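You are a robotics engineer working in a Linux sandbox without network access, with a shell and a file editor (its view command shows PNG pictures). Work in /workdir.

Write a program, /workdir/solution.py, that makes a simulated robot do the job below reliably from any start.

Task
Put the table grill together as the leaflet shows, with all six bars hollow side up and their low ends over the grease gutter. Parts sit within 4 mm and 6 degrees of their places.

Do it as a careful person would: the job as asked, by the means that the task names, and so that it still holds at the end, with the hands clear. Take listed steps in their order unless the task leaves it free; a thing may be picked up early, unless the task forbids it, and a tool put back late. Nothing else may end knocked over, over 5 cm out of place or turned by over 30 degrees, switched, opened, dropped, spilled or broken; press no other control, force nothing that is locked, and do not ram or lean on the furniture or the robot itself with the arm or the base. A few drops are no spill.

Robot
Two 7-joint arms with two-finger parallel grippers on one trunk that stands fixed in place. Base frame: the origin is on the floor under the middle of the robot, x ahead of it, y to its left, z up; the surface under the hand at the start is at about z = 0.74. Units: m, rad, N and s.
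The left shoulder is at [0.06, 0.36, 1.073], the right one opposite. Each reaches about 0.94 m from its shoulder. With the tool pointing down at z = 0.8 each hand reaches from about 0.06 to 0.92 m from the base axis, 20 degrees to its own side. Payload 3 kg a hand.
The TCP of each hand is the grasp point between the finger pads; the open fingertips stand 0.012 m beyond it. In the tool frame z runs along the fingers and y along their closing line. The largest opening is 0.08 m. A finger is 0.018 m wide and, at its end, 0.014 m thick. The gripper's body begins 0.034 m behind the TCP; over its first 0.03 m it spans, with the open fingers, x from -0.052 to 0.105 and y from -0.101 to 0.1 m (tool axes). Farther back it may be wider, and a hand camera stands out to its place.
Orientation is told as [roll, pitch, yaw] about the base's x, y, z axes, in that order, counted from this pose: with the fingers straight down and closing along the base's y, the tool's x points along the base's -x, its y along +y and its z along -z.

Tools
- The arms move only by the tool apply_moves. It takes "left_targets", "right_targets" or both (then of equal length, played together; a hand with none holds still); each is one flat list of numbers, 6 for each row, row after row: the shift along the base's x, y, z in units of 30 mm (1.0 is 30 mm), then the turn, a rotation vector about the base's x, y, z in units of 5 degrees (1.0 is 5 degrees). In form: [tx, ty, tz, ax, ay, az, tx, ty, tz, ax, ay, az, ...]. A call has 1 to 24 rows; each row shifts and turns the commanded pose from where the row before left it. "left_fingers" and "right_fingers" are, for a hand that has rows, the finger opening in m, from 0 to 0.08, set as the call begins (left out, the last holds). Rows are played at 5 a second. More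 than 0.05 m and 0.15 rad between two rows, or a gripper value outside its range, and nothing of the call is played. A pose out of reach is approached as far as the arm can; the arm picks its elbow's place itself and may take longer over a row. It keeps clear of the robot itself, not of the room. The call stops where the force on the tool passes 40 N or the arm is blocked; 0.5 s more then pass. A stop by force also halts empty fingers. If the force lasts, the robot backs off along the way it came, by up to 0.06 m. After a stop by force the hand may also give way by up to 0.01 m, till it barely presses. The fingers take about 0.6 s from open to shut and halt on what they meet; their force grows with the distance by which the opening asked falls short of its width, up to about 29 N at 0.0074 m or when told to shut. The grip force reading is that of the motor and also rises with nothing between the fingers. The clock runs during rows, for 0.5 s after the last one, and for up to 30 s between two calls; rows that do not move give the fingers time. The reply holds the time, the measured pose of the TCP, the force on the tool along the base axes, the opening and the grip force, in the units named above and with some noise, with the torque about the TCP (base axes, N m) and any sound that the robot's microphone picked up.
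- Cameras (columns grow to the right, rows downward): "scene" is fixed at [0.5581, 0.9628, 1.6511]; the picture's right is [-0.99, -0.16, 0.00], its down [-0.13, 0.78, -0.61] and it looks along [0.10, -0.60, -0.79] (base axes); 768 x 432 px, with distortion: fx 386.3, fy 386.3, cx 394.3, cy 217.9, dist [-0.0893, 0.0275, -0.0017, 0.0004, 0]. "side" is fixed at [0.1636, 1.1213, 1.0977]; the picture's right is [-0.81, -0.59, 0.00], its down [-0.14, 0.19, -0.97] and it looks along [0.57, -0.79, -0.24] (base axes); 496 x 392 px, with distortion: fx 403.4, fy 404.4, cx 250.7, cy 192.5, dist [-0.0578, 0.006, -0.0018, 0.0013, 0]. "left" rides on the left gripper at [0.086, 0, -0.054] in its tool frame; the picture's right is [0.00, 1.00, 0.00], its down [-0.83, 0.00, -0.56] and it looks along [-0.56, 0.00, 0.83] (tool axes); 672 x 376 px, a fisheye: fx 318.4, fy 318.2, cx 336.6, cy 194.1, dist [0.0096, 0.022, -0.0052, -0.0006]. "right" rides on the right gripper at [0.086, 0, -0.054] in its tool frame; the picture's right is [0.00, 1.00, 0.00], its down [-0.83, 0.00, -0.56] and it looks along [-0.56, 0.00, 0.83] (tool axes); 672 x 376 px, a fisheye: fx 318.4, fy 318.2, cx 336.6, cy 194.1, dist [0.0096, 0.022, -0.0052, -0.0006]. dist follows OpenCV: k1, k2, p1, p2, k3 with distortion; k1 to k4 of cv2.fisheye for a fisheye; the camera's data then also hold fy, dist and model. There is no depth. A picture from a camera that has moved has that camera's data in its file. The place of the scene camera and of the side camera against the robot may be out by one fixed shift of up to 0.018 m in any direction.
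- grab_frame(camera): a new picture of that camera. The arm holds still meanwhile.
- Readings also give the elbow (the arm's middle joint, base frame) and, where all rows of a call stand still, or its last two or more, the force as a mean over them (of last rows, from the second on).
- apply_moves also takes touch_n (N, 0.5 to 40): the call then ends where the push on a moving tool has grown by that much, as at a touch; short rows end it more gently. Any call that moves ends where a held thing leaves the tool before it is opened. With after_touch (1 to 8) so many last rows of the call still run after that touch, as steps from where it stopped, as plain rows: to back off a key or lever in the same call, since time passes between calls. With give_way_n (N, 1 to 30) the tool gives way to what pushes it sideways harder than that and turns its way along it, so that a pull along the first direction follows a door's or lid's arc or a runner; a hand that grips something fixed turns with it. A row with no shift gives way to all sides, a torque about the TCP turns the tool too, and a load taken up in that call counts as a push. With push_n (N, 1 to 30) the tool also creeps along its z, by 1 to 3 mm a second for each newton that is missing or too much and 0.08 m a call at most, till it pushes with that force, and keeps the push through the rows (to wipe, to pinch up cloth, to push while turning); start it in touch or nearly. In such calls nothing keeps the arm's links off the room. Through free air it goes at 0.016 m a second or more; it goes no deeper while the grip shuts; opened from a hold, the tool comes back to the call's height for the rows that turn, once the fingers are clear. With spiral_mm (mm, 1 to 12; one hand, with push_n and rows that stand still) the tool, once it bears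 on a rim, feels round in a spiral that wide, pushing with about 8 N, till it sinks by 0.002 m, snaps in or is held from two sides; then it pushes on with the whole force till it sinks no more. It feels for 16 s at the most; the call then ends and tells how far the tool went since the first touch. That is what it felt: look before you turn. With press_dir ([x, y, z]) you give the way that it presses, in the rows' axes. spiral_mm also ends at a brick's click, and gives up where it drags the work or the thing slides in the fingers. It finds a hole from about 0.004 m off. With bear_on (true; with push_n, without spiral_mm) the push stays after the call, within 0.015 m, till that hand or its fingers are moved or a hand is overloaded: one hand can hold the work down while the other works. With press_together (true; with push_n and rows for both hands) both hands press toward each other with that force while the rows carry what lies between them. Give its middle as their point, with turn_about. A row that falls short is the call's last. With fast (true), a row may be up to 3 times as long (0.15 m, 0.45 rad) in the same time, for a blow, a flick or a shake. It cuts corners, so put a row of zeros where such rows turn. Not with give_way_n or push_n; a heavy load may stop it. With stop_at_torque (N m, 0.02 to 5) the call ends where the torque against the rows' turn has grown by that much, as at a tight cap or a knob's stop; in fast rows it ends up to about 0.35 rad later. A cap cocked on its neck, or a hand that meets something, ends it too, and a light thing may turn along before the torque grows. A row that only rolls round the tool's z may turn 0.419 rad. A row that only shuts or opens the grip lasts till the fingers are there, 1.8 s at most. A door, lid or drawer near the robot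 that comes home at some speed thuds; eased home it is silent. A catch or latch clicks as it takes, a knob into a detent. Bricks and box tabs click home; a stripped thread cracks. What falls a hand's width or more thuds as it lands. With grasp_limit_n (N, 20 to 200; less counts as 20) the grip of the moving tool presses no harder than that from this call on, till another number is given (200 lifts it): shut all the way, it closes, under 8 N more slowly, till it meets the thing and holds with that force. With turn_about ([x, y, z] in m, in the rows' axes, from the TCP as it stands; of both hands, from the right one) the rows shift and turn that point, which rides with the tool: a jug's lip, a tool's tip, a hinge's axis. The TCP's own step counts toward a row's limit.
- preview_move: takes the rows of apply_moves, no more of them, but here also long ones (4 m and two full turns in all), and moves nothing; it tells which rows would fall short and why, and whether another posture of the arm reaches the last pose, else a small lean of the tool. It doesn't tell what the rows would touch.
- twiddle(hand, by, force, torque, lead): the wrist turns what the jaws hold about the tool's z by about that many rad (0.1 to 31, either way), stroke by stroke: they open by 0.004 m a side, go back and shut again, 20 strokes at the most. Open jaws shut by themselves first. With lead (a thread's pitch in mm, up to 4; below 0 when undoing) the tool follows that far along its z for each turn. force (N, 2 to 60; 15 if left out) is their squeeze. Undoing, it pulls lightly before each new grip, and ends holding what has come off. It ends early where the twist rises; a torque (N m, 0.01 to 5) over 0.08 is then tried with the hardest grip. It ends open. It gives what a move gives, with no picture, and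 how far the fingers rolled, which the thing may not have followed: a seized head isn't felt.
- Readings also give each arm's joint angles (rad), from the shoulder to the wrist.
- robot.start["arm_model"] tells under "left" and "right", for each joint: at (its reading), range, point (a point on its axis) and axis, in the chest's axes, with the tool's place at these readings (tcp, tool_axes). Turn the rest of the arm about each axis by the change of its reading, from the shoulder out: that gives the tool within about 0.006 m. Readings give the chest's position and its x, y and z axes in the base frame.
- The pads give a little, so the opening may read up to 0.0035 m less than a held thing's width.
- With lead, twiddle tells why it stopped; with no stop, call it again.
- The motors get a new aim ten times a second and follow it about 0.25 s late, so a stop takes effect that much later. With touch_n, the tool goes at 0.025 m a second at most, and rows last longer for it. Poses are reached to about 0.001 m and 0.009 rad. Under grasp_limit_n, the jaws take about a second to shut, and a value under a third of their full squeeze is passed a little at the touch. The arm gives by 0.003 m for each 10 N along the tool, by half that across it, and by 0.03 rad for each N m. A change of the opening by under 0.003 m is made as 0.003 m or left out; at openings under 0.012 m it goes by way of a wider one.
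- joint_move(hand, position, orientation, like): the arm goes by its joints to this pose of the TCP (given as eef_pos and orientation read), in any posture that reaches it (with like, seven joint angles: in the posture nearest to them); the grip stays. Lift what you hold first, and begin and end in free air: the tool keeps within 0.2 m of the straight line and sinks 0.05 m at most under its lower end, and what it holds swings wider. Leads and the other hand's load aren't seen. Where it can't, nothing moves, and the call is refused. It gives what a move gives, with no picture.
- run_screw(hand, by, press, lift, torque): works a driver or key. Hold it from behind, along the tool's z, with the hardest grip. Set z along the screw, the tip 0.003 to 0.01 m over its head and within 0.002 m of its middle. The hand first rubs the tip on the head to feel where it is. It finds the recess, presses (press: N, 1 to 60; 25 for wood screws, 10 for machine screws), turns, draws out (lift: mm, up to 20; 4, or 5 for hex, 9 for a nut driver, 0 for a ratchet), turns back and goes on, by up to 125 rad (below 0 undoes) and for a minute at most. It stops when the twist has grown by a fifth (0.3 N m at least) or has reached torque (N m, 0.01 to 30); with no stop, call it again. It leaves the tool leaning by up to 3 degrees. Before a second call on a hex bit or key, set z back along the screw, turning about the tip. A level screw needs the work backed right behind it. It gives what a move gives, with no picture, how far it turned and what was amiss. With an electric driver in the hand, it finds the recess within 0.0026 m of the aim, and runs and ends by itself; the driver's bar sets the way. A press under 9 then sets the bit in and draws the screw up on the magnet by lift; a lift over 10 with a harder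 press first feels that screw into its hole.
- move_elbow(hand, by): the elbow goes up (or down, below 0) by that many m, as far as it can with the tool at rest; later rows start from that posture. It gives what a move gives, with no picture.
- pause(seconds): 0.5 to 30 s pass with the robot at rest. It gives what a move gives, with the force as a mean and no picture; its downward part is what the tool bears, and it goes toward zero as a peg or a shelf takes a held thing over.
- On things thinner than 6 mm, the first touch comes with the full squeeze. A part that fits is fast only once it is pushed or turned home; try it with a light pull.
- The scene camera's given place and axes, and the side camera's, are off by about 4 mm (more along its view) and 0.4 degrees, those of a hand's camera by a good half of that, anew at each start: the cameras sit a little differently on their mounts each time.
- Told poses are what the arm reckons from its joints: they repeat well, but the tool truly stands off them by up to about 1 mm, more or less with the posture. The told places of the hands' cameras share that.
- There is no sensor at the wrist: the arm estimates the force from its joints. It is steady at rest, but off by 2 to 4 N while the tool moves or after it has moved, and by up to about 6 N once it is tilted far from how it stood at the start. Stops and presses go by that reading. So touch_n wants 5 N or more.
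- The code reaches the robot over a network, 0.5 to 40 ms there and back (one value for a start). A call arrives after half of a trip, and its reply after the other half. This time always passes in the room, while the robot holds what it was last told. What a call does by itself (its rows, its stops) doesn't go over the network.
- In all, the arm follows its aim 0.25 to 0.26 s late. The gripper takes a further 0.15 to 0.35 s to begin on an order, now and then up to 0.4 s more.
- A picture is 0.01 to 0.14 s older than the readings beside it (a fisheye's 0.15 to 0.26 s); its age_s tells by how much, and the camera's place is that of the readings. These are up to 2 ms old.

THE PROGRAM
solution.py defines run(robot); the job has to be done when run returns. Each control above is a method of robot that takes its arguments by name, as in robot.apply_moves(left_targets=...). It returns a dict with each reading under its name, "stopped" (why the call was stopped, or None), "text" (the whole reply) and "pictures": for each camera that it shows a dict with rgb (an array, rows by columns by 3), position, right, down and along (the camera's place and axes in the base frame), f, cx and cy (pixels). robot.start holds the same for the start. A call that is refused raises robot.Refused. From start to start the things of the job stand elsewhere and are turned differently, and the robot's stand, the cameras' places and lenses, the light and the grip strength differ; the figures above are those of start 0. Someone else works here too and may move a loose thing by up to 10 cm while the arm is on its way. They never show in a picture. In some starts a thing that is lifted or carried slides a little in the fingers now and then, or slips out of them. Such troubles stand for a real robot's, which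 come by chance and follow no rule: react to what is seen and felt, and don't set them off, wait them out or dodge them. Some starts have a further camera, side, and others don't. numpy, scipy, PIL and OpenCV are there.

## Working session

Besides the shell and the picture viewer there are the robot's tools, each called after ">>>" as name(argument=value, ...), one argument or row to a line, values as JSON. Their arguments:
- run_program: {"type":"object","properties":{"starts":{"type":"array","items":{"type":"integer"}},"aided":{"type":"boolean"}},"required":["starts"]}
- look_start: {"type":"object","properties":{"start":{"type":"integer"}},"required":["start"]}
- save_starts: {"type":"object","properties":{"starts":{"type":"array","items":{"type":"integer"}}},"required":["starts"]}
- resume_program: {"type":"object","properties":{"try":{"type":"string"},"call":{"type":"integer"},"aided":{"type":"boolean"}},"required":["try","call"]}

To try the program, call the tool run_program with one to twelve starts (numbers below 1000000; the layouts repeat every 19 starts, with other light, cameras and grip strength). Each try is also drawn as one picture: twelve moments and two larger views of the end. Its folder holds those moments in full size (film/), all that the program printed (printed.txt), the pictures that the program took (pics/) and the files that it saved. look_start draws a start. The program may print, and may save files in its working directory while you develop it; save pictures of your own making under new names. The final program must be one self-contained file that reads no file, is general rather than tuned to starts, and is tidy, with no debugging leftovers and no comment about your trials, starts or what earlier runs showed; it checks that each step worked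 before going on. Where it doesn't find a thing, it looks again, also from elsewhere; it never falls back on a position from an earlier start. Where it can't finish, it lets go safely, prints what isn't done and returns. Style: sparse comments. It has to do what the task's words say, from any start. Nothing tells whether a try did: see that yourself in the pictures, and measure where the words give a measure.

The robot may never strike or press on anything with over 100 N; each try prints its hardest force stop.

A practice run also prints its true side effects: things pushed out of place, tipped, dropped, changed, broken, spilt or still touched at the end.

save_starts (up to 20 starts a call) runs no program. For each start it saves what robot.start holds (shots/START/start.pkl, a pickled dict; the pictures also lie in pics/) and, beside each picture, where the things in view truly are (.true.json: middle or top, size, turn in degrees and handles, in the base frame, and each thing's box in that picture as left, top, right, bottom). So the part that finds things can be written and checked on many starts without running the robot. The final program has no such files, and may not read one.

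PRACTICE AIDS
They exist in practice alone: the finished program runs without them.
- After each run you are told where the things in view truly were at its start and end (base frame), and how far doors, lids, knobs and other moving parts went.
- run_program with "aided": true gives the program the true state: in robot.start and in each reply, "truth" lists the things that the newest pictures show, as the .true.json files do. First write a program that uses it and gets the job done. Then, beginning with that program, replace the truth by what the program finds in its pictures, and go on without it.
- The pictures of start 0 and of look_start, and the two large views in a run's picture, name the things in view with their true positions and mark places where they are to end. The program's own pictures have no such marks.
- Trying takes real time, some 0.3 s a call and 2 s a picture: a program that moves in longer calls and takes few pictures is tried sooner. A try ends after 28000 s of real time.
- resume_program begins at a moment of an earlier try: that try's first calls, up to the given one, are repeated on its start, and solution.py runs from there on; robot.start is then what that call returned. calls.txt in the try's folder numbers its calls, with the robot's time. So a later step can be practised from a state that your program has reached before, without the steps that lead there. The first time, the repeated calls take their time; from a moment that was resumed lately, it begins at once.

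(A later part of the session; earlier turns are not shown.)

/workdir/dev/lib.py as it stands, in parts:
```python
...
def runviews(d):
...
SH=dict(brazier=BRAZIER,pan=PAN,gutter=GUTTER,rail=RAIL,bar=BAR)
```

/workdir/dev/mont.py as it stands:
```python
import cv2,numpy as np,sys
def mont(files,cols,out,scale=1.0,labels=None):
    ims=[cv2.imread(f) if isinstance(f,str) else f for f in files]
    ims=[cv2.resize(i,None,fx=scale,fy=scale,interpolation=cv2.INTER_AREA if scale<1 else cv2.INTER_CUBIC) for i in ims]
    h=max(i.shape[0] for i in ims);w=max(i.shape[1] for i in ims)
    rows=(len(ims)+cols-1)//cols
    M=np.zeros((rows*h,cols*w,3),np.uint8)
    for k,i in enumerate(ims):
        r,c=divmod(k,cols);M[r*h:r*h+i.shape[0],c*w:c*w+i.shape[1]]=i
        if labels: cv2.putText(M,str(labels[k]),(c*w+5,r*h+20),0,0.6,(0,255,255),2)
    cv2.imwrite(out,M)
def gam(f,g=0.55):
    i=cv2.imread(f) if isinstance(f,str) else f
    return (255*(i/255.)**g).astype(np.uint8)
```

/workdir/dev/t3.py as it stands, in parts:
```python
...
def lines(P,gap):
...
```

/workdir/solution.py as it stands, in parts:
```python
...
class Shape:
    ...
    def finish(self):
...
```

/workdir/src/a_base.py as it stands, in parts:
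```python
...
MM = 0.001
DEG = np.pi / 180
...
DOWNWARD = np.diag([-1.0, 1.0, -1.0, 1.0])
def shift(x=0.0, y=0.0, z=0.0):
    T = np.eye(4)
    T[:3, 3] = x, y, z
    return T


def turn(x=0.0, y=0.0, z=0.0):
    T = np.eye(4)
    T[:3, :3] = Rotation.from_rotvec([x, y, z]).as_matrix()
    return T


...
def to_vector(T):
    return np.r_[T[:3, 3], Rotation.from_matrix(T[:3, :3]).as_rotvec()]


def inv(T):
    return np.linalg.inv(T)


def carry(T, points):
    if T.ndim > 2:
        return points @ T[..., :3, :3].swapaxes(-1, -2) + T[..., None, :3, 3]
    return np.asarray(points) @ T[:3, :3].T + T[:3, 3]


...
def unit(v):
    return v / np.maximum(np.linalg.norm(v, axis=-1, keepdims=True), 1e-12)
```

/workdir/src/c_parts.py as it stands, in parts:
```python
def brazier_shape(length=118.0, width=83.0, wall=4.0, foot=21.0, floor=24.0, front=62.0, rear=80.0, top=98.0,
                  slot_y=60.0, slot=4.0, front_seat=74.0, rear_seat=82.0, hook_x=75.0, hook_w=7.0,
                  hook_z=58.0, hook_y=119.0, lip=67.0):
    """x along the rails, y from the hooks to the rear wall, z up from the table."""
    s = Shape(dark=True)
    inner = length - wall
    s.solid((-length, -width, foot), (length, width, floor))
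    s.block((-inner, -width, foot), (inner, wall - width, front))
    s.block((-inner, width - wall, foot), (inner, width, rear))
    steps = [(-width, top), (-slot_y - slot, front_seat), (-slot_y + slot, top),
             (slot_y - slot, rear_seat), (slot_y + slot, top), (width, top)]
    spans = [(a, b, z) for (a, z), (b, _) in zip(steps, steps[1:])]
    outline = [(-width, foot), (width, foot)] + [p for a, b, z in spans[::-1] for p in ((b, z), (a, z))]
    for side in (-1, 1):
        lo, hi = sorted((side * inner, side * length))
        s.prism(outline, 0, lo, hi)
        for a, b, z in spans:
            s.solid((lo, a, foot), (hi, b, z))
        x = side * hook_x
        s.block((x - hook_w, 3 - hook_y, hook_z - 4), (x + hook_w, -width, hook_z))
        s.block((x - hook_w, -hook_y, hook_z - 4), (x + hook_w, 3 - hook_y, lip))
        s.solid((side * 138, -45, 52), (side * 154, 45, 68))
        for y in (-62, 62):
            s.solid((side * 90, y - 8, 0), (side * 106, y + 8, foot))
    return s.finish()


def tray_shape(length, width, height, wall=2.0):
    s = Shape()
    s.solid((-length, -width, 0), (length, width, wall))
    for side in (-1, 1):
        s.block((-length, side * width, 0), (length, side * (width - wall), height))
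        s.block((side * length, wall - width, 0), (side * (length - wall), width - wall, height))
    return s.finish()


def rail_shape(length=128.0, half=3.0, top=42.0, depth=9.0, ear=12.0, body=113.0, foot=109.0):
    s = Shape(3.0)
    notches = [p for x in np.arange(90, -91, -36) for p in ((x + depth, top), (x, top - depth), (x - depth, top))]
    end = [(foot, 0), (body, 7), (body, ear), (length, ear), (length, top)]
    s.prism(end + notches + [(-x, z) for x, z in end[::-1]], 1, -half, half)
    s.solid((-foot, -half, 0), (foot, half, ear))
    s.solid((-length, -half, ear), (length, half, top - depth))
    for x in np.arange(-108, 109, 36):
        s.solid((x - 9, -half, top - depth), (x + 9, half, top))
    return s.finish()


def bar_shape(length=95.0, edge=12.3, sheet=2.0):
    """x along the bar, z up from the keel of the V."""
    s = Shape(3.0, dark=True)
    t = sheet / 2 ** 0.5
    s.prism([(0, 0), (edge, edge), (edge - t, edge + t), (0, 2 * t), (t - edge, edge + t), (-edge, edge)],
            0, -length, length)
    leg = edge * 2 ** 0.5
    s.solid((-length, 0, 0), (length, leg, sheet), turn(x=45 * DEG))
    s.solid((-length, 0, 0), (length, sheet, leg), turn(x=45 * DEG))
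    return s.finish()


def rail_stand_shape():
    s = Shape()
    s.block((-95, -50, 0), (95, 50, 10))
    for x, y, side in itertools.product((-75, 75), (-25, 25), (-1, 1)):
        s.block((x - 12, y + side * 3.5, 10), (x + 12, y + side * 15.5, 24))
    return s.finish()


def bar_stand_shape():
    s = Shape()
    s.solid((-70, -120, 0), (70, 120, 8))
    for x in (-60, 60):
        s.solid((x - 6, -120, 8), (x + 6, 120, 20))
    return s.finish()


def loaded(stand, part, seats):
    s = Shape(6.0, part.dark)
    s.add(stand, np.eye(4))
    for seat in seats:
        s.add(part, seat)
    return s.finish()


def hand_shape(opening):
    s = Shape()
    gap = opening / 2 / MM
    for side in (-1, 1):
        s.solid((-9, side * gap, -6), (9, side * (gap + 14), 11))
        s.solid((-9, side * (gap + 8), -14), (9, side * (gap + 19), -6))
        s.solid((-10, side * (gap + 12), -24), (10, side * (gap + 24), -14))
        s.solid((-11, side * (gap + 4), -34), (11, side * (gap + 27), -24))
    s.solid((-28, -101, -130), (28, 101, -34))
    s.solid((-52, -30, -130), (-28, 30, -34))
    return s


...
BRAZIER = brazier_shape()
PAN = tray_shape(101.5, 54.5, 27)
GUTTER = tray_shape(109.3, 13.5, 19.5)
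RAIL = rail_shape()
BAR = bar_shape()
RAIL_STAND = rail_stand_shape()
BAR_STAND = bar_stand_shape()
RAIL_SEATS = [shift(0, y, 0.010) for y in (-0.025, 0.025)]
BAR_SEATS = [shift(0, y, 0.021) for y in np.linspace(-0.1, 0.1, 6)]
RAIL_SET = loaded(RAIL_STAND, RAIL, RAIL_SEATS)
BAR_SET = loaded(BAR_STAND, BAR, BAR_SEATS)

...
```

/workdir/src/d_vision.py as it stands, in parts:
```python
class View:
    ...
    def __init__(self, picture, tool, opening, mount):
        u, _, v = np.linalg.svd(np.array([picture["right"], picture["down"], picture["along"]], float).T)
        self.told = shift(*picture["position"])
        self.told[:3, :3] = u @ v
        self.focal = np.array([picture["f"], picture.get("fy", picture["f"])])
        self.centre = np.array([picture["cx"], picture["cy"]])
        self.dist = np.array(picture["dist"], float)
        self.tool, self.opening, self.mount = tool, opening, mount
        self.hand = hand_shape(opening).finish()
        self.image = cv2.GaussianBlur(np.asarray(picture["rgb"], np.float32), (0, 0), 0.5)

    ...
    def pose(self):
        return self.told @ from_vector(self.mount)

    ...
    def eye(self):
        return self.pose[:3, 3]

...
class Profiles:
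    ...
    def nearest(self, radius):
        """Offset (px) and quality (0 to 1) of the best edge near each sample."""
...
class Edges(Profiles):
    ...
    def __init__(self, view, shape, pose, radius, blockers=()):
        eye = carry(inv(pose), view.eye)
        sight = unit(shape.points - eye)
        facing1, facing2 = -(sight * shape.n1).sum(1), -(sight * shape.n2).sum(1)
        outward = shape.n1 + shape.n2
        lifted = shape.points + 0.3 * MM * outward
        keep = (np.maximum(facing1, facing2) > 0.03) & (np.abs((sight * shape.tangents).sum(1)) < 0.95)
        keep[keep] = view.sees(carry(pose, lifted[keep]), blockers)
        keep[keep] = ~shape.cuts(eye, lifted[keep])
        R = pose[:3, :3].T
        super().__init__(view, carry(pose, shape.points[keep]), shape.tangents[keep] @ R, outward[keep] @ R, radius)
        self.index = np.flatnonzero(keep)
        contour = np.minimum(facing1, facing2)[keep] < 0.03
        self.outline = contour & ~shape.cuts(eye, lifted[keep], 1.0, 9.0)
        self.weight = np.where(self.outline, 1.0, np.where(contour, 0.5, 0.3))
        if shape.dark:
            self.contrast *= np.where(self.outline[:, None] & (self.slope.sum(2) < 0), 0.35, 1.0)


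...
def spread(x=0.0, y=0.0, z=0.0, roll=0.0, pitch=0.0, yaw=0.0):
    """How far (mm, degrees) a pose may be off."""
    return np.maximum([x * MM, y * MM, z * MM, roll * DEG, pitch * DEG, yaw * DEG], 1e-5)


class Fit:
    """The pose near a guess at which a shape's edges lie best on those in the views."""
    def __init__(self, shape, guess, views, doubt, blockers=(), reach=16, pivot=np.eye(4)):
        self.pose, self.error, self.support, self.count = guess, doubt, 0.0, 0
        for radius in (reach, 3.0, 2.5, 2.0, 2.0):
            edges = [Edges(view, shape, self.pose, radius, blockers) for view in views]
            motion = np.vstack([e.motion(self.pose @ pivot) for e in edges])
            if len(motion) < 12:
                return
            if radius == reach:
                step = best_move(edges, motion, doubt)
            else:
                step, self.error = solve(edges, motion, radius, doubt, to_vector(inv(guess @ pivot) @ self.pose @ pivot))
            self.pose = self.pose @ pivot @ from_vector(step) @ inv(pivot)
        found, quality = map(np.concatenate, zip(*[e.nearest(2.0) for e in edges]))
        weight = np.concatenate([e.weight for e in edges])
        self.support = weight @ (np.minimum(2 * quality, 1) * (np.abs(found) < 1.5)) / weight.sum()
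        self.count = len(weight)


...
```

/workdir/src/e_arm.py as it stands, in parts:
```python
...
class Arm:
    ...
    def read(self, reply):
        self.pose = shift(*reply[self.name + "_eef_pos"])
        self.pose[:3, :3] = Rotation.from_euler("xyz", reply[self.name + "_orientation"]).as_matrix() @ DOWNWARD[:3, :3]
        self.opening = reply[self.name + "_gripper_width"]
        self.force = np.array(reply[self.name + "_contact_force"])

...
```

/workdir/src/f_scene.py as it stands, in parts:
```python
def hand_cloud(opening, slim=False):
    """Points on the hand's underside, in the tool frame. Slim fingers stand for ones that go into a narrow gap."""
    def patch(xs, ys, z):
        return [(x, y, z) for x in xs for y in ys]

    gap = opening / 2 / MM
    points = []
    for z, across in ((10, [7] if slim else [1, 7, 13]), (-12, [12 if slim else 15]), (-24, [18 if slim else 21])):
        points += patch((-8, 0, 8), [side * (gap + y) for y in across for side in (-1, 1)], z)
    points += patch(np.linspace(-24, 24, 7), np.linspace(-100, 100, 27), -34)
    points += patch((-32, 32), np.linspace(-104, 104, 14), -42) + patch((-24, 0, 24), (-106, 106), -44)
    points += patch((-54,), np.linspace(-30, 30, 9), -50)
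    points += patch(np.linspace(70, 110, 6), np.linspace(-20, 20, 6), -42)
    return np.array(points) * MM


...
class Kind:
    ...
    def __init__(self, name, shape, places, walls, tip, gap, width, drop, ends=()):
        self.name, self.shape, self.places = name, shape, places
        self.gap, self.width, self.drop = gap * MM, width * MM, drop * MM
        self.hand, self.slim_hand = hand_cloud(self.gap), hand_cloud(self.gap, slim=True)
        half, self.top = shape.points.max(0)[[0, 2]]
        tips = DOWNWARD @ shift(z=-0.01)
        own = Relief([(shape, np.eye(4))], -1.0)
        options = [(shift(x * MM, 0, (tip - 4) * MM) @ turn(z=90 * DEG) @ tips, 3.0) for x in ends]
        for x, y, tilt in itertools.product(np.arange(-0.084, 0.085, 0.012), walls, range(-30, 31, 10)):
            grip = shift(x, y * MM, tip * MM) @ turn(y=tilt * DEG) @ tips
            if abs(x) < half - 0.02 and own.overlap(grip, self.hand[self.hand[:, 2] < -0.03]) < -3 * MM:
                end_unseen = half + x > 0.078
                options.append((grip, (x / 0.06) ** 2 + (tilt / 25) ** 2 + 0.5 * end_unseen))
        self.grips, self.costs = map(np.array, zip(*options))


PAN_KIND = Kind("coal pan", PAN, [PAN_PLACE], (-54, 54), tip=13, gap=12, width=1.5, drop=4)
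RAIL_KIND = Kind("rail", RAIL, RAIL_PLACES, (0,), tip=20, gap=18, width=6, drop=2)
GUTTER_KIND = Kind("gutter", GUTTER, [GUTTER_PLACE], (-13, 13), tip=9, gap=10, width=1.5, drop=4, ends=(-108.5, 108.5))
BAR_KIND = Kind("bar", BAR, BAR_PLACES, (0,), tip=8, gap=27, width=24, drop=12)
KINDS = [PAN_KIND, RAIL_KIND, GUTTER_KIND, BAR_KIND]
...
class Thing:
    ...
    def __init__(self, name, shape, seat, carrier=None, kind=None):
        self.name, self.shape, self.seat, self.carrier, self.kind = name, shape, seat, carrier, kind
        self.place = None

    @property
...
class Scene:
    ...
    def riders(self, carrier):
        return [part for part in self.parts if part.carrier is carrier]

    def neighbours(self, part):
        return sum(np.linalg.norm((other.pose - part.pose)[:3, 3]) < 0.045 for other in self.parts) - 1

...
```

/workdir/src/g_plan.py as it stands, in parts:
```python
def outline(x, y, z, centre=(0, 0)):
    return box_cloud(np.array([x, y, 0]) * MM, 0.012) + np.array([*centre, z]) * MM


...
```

View /workdir/dev/m1.png

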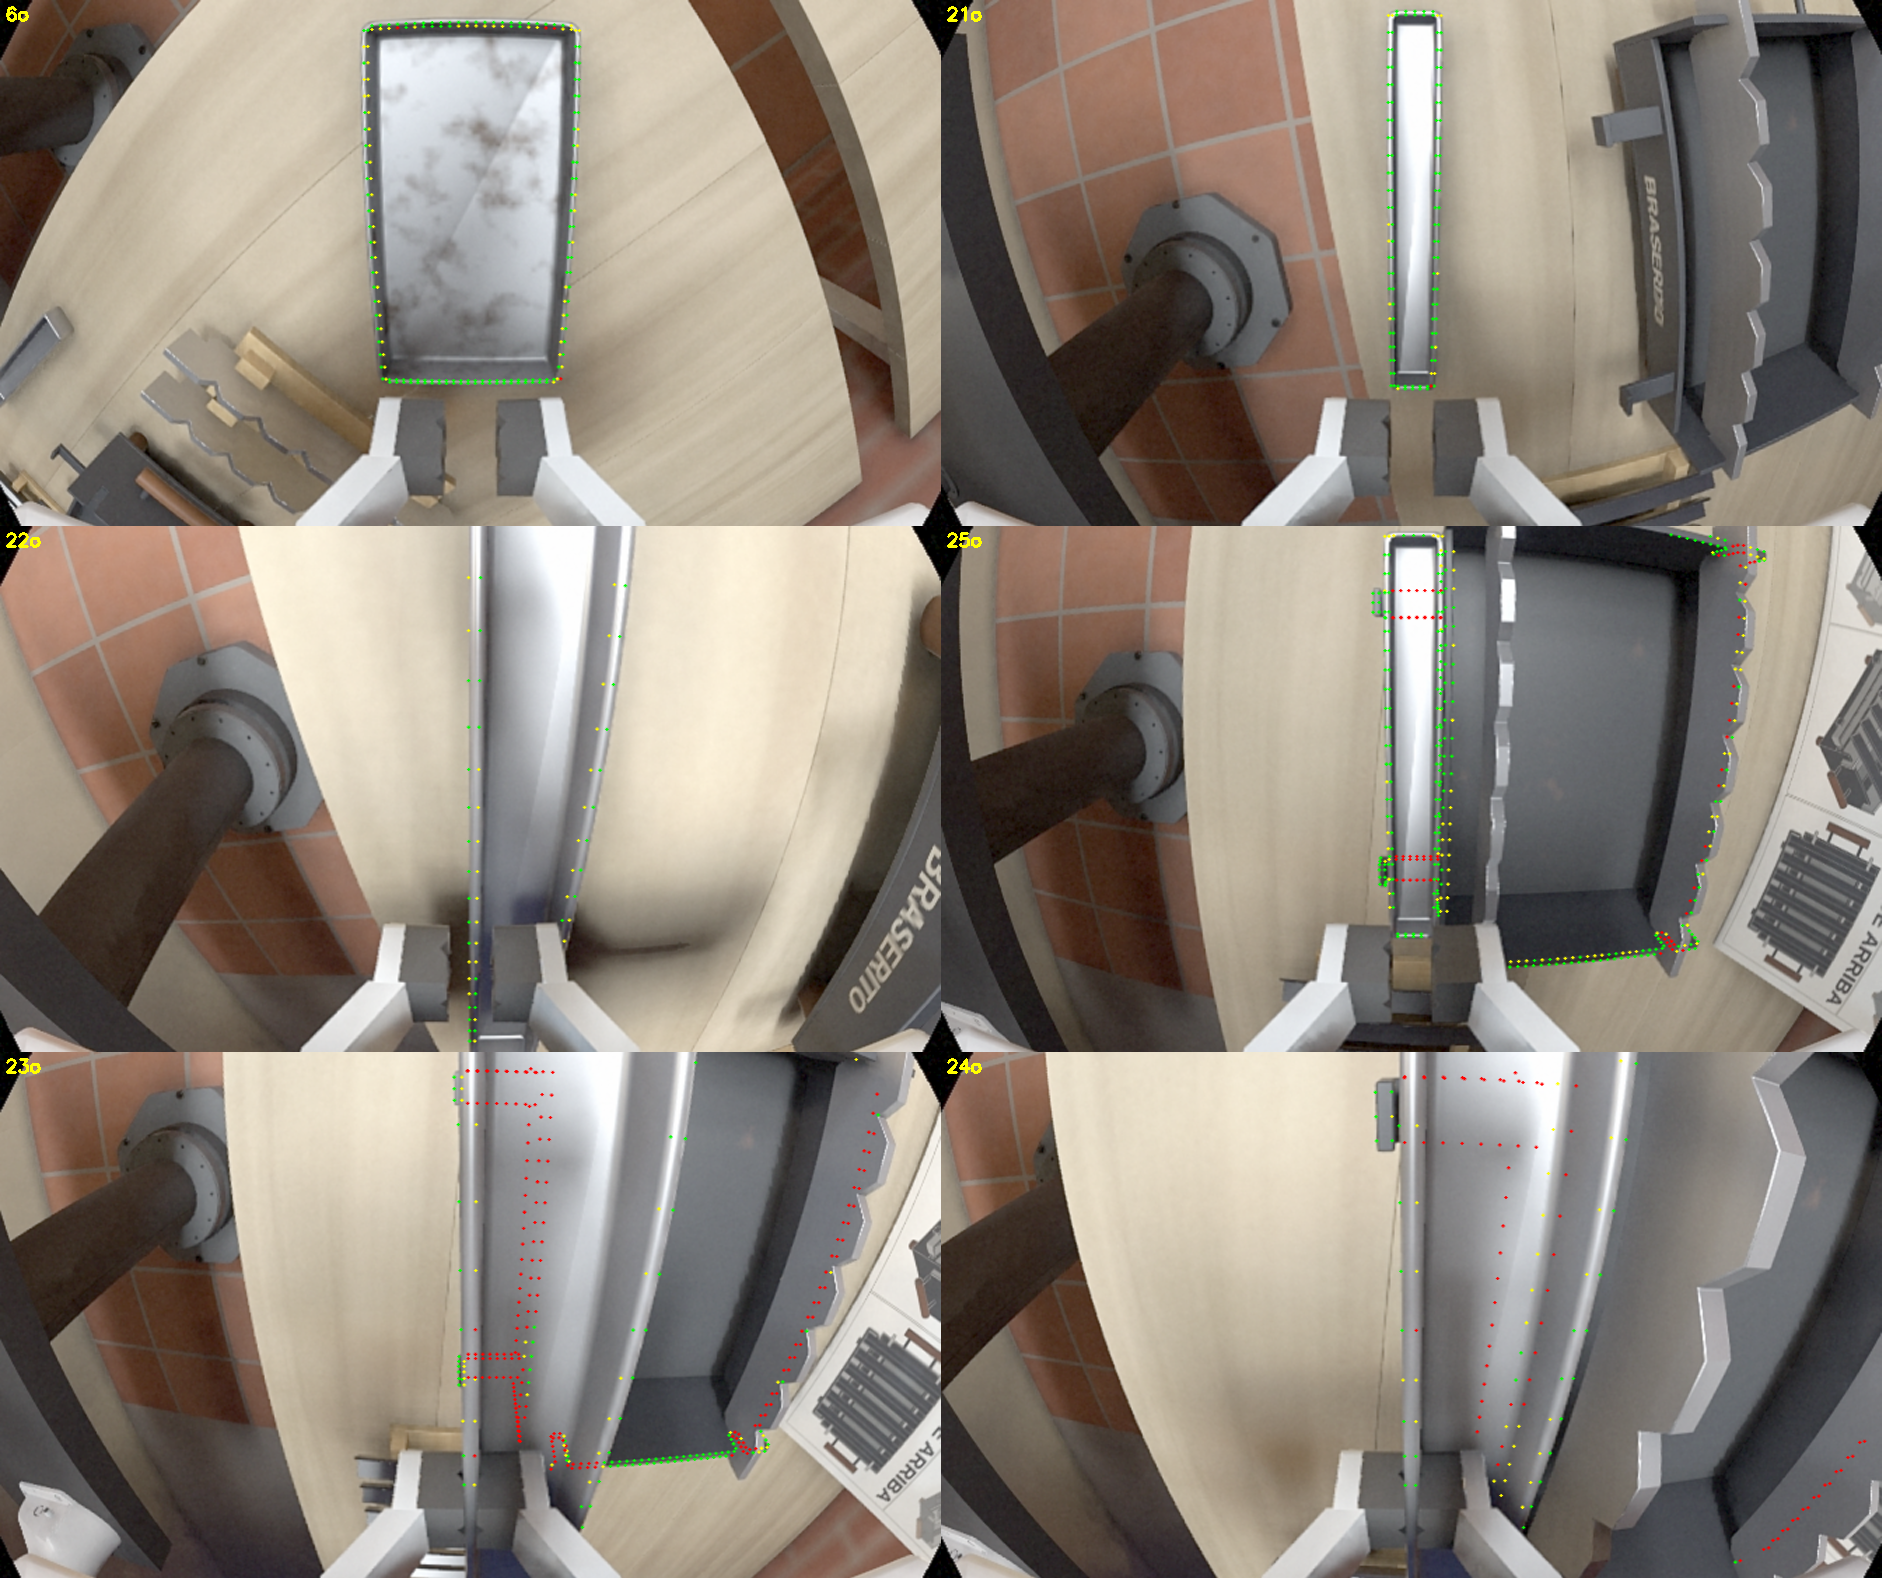

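```bash
cd /workdir; cat > src/b_shapes.py <<'E'
def box_cloud(half, spacing):
    """Points on a box's surface."""
    axes = [np.linspace(-h, h, int(np.ceil(2 * h / spacing)) + 1) for h in half]
    grid = np.stack(np.meshgrid(*axes), -1).reshape(-1, 3)
    return grid[(np.abs(grid) > half - 1e-9).any(1)]


class Shape:
    """Solid boxes, and samples of convex edges: point, direction, both faces' normals and whether the thing is dark."""

    def __init__(self, boxes, edges=()):
        self.boxes, self.edges = boxes, np.reshape(edges, (-1, 13))
        self.frames = np.array([inv(frame) for frame, _ in boxes])
        self.halves = np.array([half for _, half in boxes])
        self.points, self.tangents, self.n1, self.n2 = (self.edges[:, i:i + 3] for i in (0, 3, 6, 9))
        self.dark = self.edges[:, 12] > 0

    @functools.cached_property
    def cloud(self):
        return np.vstack([carry(frame, box_cloud(half, 3.5 * MM)) for frame, half in self.boxes])

    def in_boxes(self, points):
        return carry(self.frames, points)

    def contains(self, points):
        return (np.abs(self.in_boxes(points)) < self.halves[:, None]).all(2).any(0)

    def cuts(self, eye, points, near=0.0, far=1.0, margin=0.0):
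        """Which rays from the eye meet the shape between these fractions of the way to the points."""
        start = self.in_boxes(eye[None])
        ray = self.in_boxes(points) - start
        ray[np.abs(ray) < 1e-12] = 1e-12
        half = self.halves[:, None] + margin
        a, b = (-half - start) / ray, (half - start) / ray
        return (np.maximum(np.minimum(a, b).max(2), near) < np.minimum(np.maximum(a, b).min(2), far)).any(0)


def joined(items):
    """One shape from (shape, pose) pairs."""
    edges = [np.c_[carry(T, s.points), np.hstack([v @ T[:3, :3].T for v in (s.tangents, s.n1, s.n2)]), s.dark]
             for s, T in items]
    return Shape([(T @ frame, half) for s, T in items for frame, half in s.boxes], np.vstack(edges))


class Sketch:
    """Builds a shape from measures in mm."""

    def __init__(self):
        self.boxes, self.lines = [], []

    def solid(self, lo, hi, frame=np.eye(4)):
        lo, hi = np.array(lo) * MM, np.array(hi) * MM
        self.boxes.append((frame @ shift(*(lo + hi) / 2), np.abs(hi - lo) / 2))

    def prism(self, outline, axis, lo, hi):
        """Edges of an anticlockwise outline that is drawn out along an axis."""
        u, v, w = np.eye(3)[[i for i in range(3) if i != axis] + [axis]]
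        corners = [a * u + b * v for a, b in outline]
        sides = [unit(b - a) for a, b in zip(corners, corners[1:] + corners[:1])]
        normals = [s @ v * u - s @ u * v for s in sides]
        for i, a in enumerate(corners):
            b = corners[(i + 1) % len(corners)]
            self.lines += [(a + lo * w, b + lo * w, normals[i], -w), (a + hi * w, b + hi * w, normals[i], w)]
            if sides[i] @ normals[i - 1] < -0.5:
                self.lines.append((a + lo * w, a + hi * w, normals[i - 1], normals[i]))

    def block(self, lo, hi):
        lo, hi = np.minimum(lo, hi), np.maximum(lo, hi)
        self.solid(lo, hi)
        self.prism([(lo[0], lo[1]), (hi[0], lo[1]), (hi[0], hi[1]), (lo[0], hi[1])], 2, lo[2], hi[2])

    def shape(self, spacing=4.0, dark=False):
        rows = []
        for a, b, n1, n2 in self.lines:
            length = np.linalg.norm(b - a)
            count = int(np.clip(length / spacing, 2, 36)) if length > 4.5 else 0
            rows += [np.r_[(a + (b - a) * s / length) * MM, (b - a) / length, n1, n2, dark]
                     for s in np.linspace(2.2, length - 2.2, count)]
        s = Shape(self.boxes, rows)
        probes = (s.n1 + s.n2, s.n1 - 0.3 * s.n2, s.n2 - 0.3 * s.n1)
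        buried = np.any([s.contains(s.points + 0.4 * MM * probe) for probe in probes], axis=0)
        return Shape(self.boxes, s.edges[~buried])
E
python3 - <<'E'
p='/workdir/src/c_parts.py';s=open(p).read()
s=s.replace('s = Shape(dark=True)','s = Sketch()').replace('s = Shape(3.0)','s = Sketch()').replace('s = Shape()','s = Sketch()')
s=s.replace('''            s.solid((side * 90, y - 8, 0), (side * 106, y + 8, foot))
    return s.finish()''','''            s.solid((side * 90, y - 8, 0), (side * 106, y + 8, foot))
    return s.shape(dark=True)''')
s=s.replace('''(x + 9, half, top))
    return s.finish()''','''(x + 9, half, top))
    return s.shape(3.0)''')
old=s[s.index('def bar_shape'):s.index('def rail_stand_shape')]
s=s.replace(old,'''def bar_shape(length=95.0, edge=12.0, rim=3.3):
    """x along the bar, z up from the keel of the V."""
    s = Sketch()
    s.prism([(0, 0), (edge, edge), (edge, edge + rim), (0, rim), (-edge, edge + rim), (-edge, edge)], 0, -length, length)
    leg, sheet = edge * 2 ** 0.5, rim / 2 ** 0.5
    s.solid((-length, 0, 0), (length, leg, sheet), turn(x=45 * DEG))
    s.solid((-length, 0, 0), (length, sheet, leg), turn(x=45 * DEG))
    for side in (-1, 1):
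        s.solid((-length, side * (edge - 0.3), edge), (length, side * edge, edge + rim))
    return s.shape(2.5, dark=True)


''')
old=s[s.index('def loaded'):s.index('def hand_shape')]
s=s.replace(old,'')
s=s.replace('''    s.solid((-52, -30, -130), (-28, 30, -34))
    return s
''','''    return Shape(s.boxes)
''').replace('s.finish()','s.shape()').replace('wall=2.0','wall=2.8')
s=s.replace('''        s.solid((x - 6, -120, 8), (x + 6, 120, 20))
    return s.shape()''','''        s.solid((x - 6, -120, 8), (x + 6, 120, 20))
    return Shape(s.boxes)''')
s=s.replace('tray_shape(101.5, 54.5, 27)','tray_shape(101.9, 54.9, 27.2)').replace('tray_shape(109.3, 13.5, 19.5)','tray_shape(109.9, 13.9, 19.2)')
s=s.replace('loaded(RAIL_STAND, RAIL, RAIL_SEATS)','joined([(RAIL_STAND, np.eye(4))] + [(RAIL, seat) for seat in RAIL_SEATS])').replace('loaded(BAR_STAND, BAR, BAR_SEATS)','joined([(BAR_STAND, np.eye(4))] + [(BAR, seat) for seat in BAR_SEATS])')
open(p,'w').write(s)
p='/workdir/src/d_vision.py';s=open(p).read()
s=s.replace('hand_shape(opening).finish()','hand_shape(opening)')
s=s.replace('''        if shape.dark:
            self.contrast *= np.where(self.outline[:, None] & (self.slope.sum(2) < 0), 0.35, 1.0)
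''','''        self.contrast *= np.where((self.outline & shape.dark[keep])[:, None] & (self.slope.sum(2) < 0), 0.35, 1.0)

    def matches(self):
        found, quality = self.nearest(2.0)
        return np.minimum(2 * quality, 1) * (np.abs(found) < 1.5)
''')
s=s.replace('''        found, quality = map(np.concatenate, zip(*[e.nearest(2.0) for e in edges]))
        weight = np.concatenate([e.weight for e in edges])
        self.support = weight @ (np.minimum(2 * quality, 1) * (np.abs(found) < 1.5)) / weight.sum()
        self.count = len(weight)
''','''        hits, weights = np.array([(e.weight @ e.matches(), e.weight.sum()) for e in edges]).T
        self.support, self.count = hits.sum() / weights.sum(), weights.sum()
        self.latest = (hits[-1] + 2 * self.support) / (weights[-1] + 2)
''').replace('self.pose, self.error, self.support, self.count = guess, doubt, 0.0, 0','self.pose, self.error, self.support, self.latest, self.count = guess, doubt, 0.0, 0.0, 0')
open(p,'w').write(s)
p='/workdir/src/f_scene.py';s=open(p).read()
s=s.replace('for z, across in ((10, [7]','for z, across in ((12, [7]').replace('tips = DOWNWARD @ shift(z=-0.01)','tips = DOWNWARD @ shift(z=-0.012)')
s=s.replace('(-54, 54), tip=13, gap=12, width=1.5, drop=4','(-53.5, 53.5), tip=11, gap=12, width=3, drop=4').replace('tip=20, gap=18','tip=18, gap=18').replace('(-13, 13), tip=9, gap=10, width=1.5','(-12.5, 12.5), tip=7, gap=11, width=3').replace('(tip - 4) * MM','(tip - 2) * MM').replace('tip=8, gap=27, width=24, drop=12','tip=6.5, gap=27, width=23.5, drop=15')
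s=s.replace('''    def neighbours(self, part):''','''    def whole(self, thing):
        """The shape of a thing with all that it carries."""
        return joined([(thing.shape, np.eye(4))] + [(part.shape, part.seat) for part in self.riders(thing)])

    def blockers(self, *seen):
        return [(thing.shape, thing.pose) for thing in self.things if thing not in seen and not thing.lost]

    def neighbours(self, part):''').replace("        self.place = None\n","        self.place, self.lost = None, False\n")
open(p,'w').write(s)
E
cd dev; cat > t9.py <<'E'
from lib import *
V=runviews('010')
for f in V.fits:
    if f['shape'] in ('pan','gutter','bar') and len(f['views'])<=2 and f['views'][-1] in (6,21,22,25,27,28,29,30,35,40,32):
        T=np.array(f['pose']);F=Fit(SH[f['shape']],T,[V[i] for i in f['views']],spread(2,1,2,1,1,1))
        print(f['shape'],f['views'],(to_vector(inv(T)@F.pose)/np.r_[[MM]*3,[DEG]*3]).round(1),'%.2f -> %.2f'%(f['support'],F.support),(F.pose[2,3]/MM).round(1))
E
OMP_NUM_THREADS=1 python3 t9.py
```

```text
pan [6] [-0.1 -0.1 -1.9  0.1  1.1 -0. ] 0.89 -> 0.91 736.6
gutter [21] [-1.3  0.1 -3.2 -0.   0.5 -0. ] 0.98 -> 0.98 735.6
gutter [21, 22] [-0.6 -0.4  0.6  0.  -0.1  0. ] 0.92 -> 0.90 739.8
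gutter [25] [ 0.3  0.3 -0.  -0.1  0.   0.1] 0.96 -> 0.94 796.8
bar [26, 27] [ 0.1 -0.  -0.8 -0.   0.   0. ] 0.86 -> 0.94 759.9
bar [28] [ 0.5  0.1 -1.2  0.  -0.1  0.1] 0.76 -> 0.90 924.1
bar [29] [ 0.7 -0.  -1.2 -0.  -0.3 -0. ] 0.82 -> 0.87 861.2
bar [30] [-0.2  0.1 -0.7 -0.  -0.4 -0. ] 0.90 -> 0.97 837.1
bar [31, 32] [ 0.1 -0.  -1.1 -0.3 -0.2  0. ] 0.80 -> 0.91 759.6
bar [35] [-0.1  0.1 -0.6 -0.1 -0.3 -0.1] 0.81 -> 0.87 838.2
bar [40] [-0.1  0.1 -0.6 -0.  -0.3 -0.1] 0.78 -> 0.85 837.5
```

```bash
cd /workdir; ls; wc -l src/*; cat src/a_base.py src/b_shapes.py src/c_parts.py
```

```text
dev
exp
pics
runs
shots
solution.py
src
start0
   58 src/a_base.py
   82 src/b_shapes.py
  118 src/c_parts.py
  261 src/d_vision.py
  116 src/e_arm.py
  119 src/f_scene.py
  172 src/g_plan.py
  174 src/h_job.py
 1100 total
import functools
import itertools

import cv2
import numpy as np
from scipy.ndimage import gaussian_filter1d
from scipy.optimize import linear_sum_assignment
from scipy.spatial.transform import Rotation

MM = 0.001
DEG = np.pi / 180
TABLE_Z = 0.74
UP = np.array([0.0, 0.0, 1.0])
DOWNWARD = np.diag([-1.0, 1.0, -1.0, 1.0])


def shift(x=0.0, y=0.0, z=0.0):
    T = np.eye(4)
    T[:3, 3] = x, y, z
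    return T


def turn(x=0.0, y=0.0, z=0.0):
    T = np.eye(4)
    T[:3, :3] = Rotation.from_rotvec([x, y, z]).as_matrix()
    return T


def from_vector(v):
    return shift(*v[:3]) @ turn(*v[3:])


def to_vector(T):
    return np.r_[T[:3, 3], Rotation.from_matrix(T[:3, :3]).as_rotvec()]


def inv(T):
    return np.linalg.inv(T)


def carry(T, points):
    if T.ndim > 2:
        return points @ T[..., :3, :3].swapaxes(-1, -2) + T[..., None, :3, 3]
    return np.asarray(points) @ T[:3, :3].T + T[:3, 3]


def yaw_of(T):
    return np.arctan2(T[1, 0], T[0, 0])


def wrap(angle):
    return (angle + np.pi) % (2 * np.pi) - np.pi


def unit(v):
    return v / np.maximum(np.linalg.norm(v, axis=-1, keepdims=True), 1e-12)


def box_cloud(half, spacing):
    """Points on a box's surface."""
    axes = [np.linspace(-h, h, int(np.ceil(2 * h / spacing)) + 1) for h in half]
    grid = np.stack(np.meshgrid(*axes), -1).reshape(-1, 3)
    return grid[(np.abs(grid) > half - 1e-9).any(1)]


class Shape:
    """Solid boxes, and samples of convex edges: point, direction, both faces' normals and whether the thing is dark."""

    def __init__(self, boxes, edges=()):
        self.boxes, self.edges = boxes, np.reshape(edges, (-1, 13))
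        self.frames = np.array([inv(frame) for frame, _ in boxes])
        self.halves = np.array([half for _, half in boxes])
        self.points, self.tangents, self.n1, self.n2 = (self.edges[:, i:i + 3] for i in (0, 3, 6, 9))
        self.dark = self.edges[:, 12] > 0

    def cloud(self):
        return np.vstack([carry(frame, box_cloud(half, 3.5 * MM)) for frame, half in self.boxes])

    def in_boxes(self, points):
        return carry(self.frames, points)

    def contains(self, points):
        return (np.abs(self.in_boxes(points)) < self.halves[:, None]).all(2).any(0)

    def cuts(self, eye, points, near=0.0, far=1.0, margin=0.0):
        """Which rays from the eye meet the shape between these fractions of the way to the points."""
        start = self.in_boxes(eye[None])
        ray = self.in_boxes(points) - start
        ray[np.abs(ray) < 1e-12] = 1e-12
        half = self.halves[:, None] + margin
        a, b = (-half - start) / ray, (half - start) / ray
        return (np.maximum(np.minimum(a, b).max(2), near) < np.minimum(np.maximum(a, b).min(2), far)).any(0)


def joined(items):
    """One shape from (shape, pose) pairs."""
    edges = [np.c_[carry(T, s.points), np.hstack([v @ T[:3, :3].T for v in (s.tangents, s.n1, s.n2)]), s.dark]
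             for s, T in items]
    return Shape([(T @ frame, half) for s, T in items for frame, half in s.boxes], np.vstack(edges))


class Sketch:
    """Builds a shape from measures in mm."""

    def __init__(self):
        self.boxes, self.lines = [], []

    def solid(self, lo, hi, frame=np.eye(4)):
        lo, hi = np.array(lo) * MM, np.array(hi) * MM
        self.boxes.append((frame @ shift(*(lo + hi) / 2), np.abs(hi - lo) / 2))

    def prism(self, outline, axis, lo, hi):
        """Edges of an anticlockwise outline that is drawn out along an axis."""
        u, v, w = np.eye(3)[[i for i in range(3) if i != axis] + [axis]]
        corners = [a * u + b * v for a, b in outline]
        sides = [unit(b - a) for a, b in zip(corners, corners[1:] + corners[:1])]
        normals = [s @ v * u - s @ u * v for s in sides]
        for i, a in enumerate(corners):
            b = corners[(i + 1) % len(corners)]
            self.lines += [(a + lo * w, b + lo * w, normals[i], -w), (a + hi * w, b + hi * w, normals[i], w)]
            if sides[i] @ normals[i - 1] < -0.5:
                self.lines.append((a + lo * w, a + hi * w, normals[i - 1], normals[i]))

    def block(self, lo, hi):
        lo, hi = np.minimum(lo, hi), np.maximum(lo, hi)
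        self.solid(lo, hi)
        self.prism([(lo[0], lo[1]), (hi[0], lo[1]), (hi[0], hi[1]), (lo[0], hi[1])], 2, lo[2], hi[2])

    def shape(self, spacing=4.0, dark=False):
        rows = []
        for a, b, n1, n2 in self.lines:
            length = np.linalg.norm(b - a)
            count = int(np.clip(length / spacing, 2, 36)) if length > 4.5 else 0
            rows += [np.r_[(a + (b - a) * s / length) * MM, (b - a) / length, n1, n2, dark]
                     for s in np.linspace(2.2, length - 2.2, count)]
        s = Shape(self.boxes, rows)
        probes = (s.n1 + s.n2, s.n1 - 0.3 * s.n2, s.n2 - 0.3 * s.n1)
        buried = np.any([s.contains(s.points + 0.4 * MM * probe) for probe in probes], axis=0)
        return Shape(self.boxes, s.edges[~buried])
def brazier_shape(length=118.0, width=83.0, wall=4.0, foot=21.0, floor=24.0, front=62.0, rear=80.0, top=98.0,
                  slot_y=60.0, slot=4.0, front_seat=74.0, rear_seat=82.0, hook_x=75.0, hook_w=7.0,
                  hook_z=58.0, hook_y=119.0, lip=67.0):
    """x along the rails, y from the hooks to the rear wall, z up from the table."""
    s = Sketch()
    inner = length - wall
    s.solid((-length, -width, foot), (length, width, floor))
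    s.block((-inner, -width, foot), (inner, wall - width, front))
    s.block((-inner, width - wall, foot), (inner, width, rear))
    steps = [(-width, top), (-slot_y - slot, front_seat), (-slot_y + slot, top),
             (slot_y - slot, rear_seat), (slot_y + slot, top), (width, top)]
    spans = [(a, b, z) for (a, z), (b, _) in zip(steps, steps[1:])]
    outline = [(-width, foot), (width, foot)] + [p for a, b, z in spans[::-1] for p in ((b, z), (a, z))]
    for side in (-1, 1):
        lo, hi = sorted((side * inner, side * length))
        s.prism(outline, 0, lo, hi)
        for a, b, z in spans:
            s.solid((lo, a, foot), (hi, b, z))
        x = side * hook_x
        s.block((x - hook_w, 3 - hook_y, hook_z - 4), (x + hook_w, -width, hook_z))
        s.block((x - hook_w, -hook_y, hook_z - 4), (x + hook_w, 3 - hook_y, lip))
        s.solid((side * 138, -45, 52), (side * 154, 45, 68))
        for y in (-62, 62):
            s.solid((side * 90, y - 8, 0), (side * 106, y + 8, foot))
    return s.shape(dark=True)


def tray_shape(length, width, height, wall=2.8):
    s = Sketch()
    s.solid((-length, -width, 0), (length, width, wall))
    for side in (-1, 1):
        s.block((-length, side * width, 0), (length, side * (width - wall), height))
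        s.block((side * length, wall - width, 0), (side * (length - wall), width - wall, height))
    return s.shape()


def rail_shape(length=128.0, half=3.0, top=42.0, depth=9.0, ear=12.0, body=113.0, foot=109.0):
    s = Sketch()
    notches = [p for x in np.arange(90, -91, -36) for p in ((x + depth, top), (x, top - depth), (x - depth, top))]
    end = [(foot, 0), (body, 7), (body, ear), (length, ear), (length, top)]
    s.prism(end + notches + [(-x, z) for x, z in end[::-1]], 1, -half, half)
    s.solid((-foot, -half, 0), (foot, half, ear))
    s.solid((-length, -half, ear), (length, half, top - depth))
    for x in np.arange(-108, 109, 36):
        s.solid((x - 9, -half, top - depth), (x + 9, half, top))
    return s.shape(3.0)


def bar_shape(length=95.0, edge=12.0, rim=3.3):
    """x along the bar, z up from the keel of the V."""
    s = Sketch()
    s.prism([(0, 0), (edge, edge), (edge, edge + rim), (0, rim), (-edge, edge + rim), (-edge, edge)], 0, -length, length)
    leg, sheet = edge * 2 ** 0.5, rim / 2 ** 0.5
    s.solid((-length, 0, 0), (length, leg, sheet), turn(x=45 * DEG))
    s.solid((-length, 0, 0), (length, sheet, leg), turn(x=45 * DEG))
    for side in (-1, 1):
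        s.solid((-length, side * (edge - 0.3), edge), (length, side * edge, edge + rim))
    return s.shape(2.5, dark=True)


def rail_stand_shape():
    s = Sketch()
    s.block((-95, -50, 0), (95, 50, 10))
    for x, y, side in itertools.product((-75, 75), (-25, 25), (-1, 1)):
        s.block((x - 12, y + side * 3.5, 10), (x + 12, y + side * 15.5, 24))
    return s.shape()


def bar_stand_shape():
    s = Sketch()
    s.solid((-70, -120, 0), (70, 120, 8))
    for x in (-60, 60):
        s.solid((x - 6, -120, 8), (x + 6, 120, 20))
    return Shape(s.boxes)


def hand_shape(opening):
    s = Sketch()
    gap = opening / 2 / MM
    for side in (-1, 1):
        s.solid((-9, side * gap, -6), (9, side * (gap + 14), 11))
        s.solid((-9, side * (gap + 8), -14), (9, side * (gap + 19), -6))
        s.solid((-10, side * (gap + 12), -24), (10, side * (gap + 24), -14))
        s.solid((-11, side * (gap + 4), -34), (11, side * (gap + 27), -24))
    s.solid((-28, -101, -130), (28, 101, -34))
    return Shape(s.boxes)


def fingertip_edges(opening):
    """Points and directions, in the tool frame, of the fingertips' edges that the hand's camera sees."""
    lines = [((9, 2, 10.05), (9, 7.7, 10.05)), ((9, 9.2, -3.5), (9, 9.2, 8.5)), ((9, 14.1, -3.5), (9, 14.1, 8.5)),
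             ((9, 3, -5), (9, 7.7, -5)), ((-8.4, 2, -5), (-8.4, 7.2, -5)), ((-6.4, 8.2, -5), (7, 8.2, -5))]
    one = np.array(lines) * MM + (0, opening / 2, 0)
    ends = np.vstack([one, one * (1, -1, 1)])
    points = np.linspace(ends[:, 0], ends[:, 1], 8, axis=1).reshape(-1, 3)
    return points, np.repeat(unit(ends[:, 1] - ends[:, 0]), 8, axis=0)


BRAZIER = brazier_shape()
PAN = tray_shape(101.9, 54.9, 27.2)
GUTTER = tray_shape(109.9, 13.9, 19.2)
RAIL = rail_shape()
BAR = bar_shape()
RAIL_STAND = rail_stand_shape()
BAR_STAND = bar_stand_shape()
RAIL_SEATS = [shift(0, y, 0.010) for y in (-0.025, 0.025)]
BAR_SEATS = [shift(0, y, 0.021) for y in np.linspace(-0.1, 0.1, 6)]
RAIL_SET = joined([(RAIL_STAND, np.eye(4))] + [(RAIL, seat) for seat in RAIL_SEATS])
BAR_SET = joined([(BAR_STAND, np.eye(4))] + [(BAR, seat) for seat in BAR_SEATS])

# The places in the brazier's frame, as the leaflet shows them.
PAN_PLACE = shift(0, 0, 0.024)
RAIL_PLACES = [shift(0, 0.060, 0.070), shift(0, -0.060, 0.062)]
GUTTER_PLACE = shift(0, -0.0995, 0.058)
BAR_PLACES = [shift(x, -0.012, 0.0984) @ turn(x=np.arctan2(8, 120)) @ turn(z=90 * DEG)
              for x in np.linspace(-0.09, 0.09, 6)]
```

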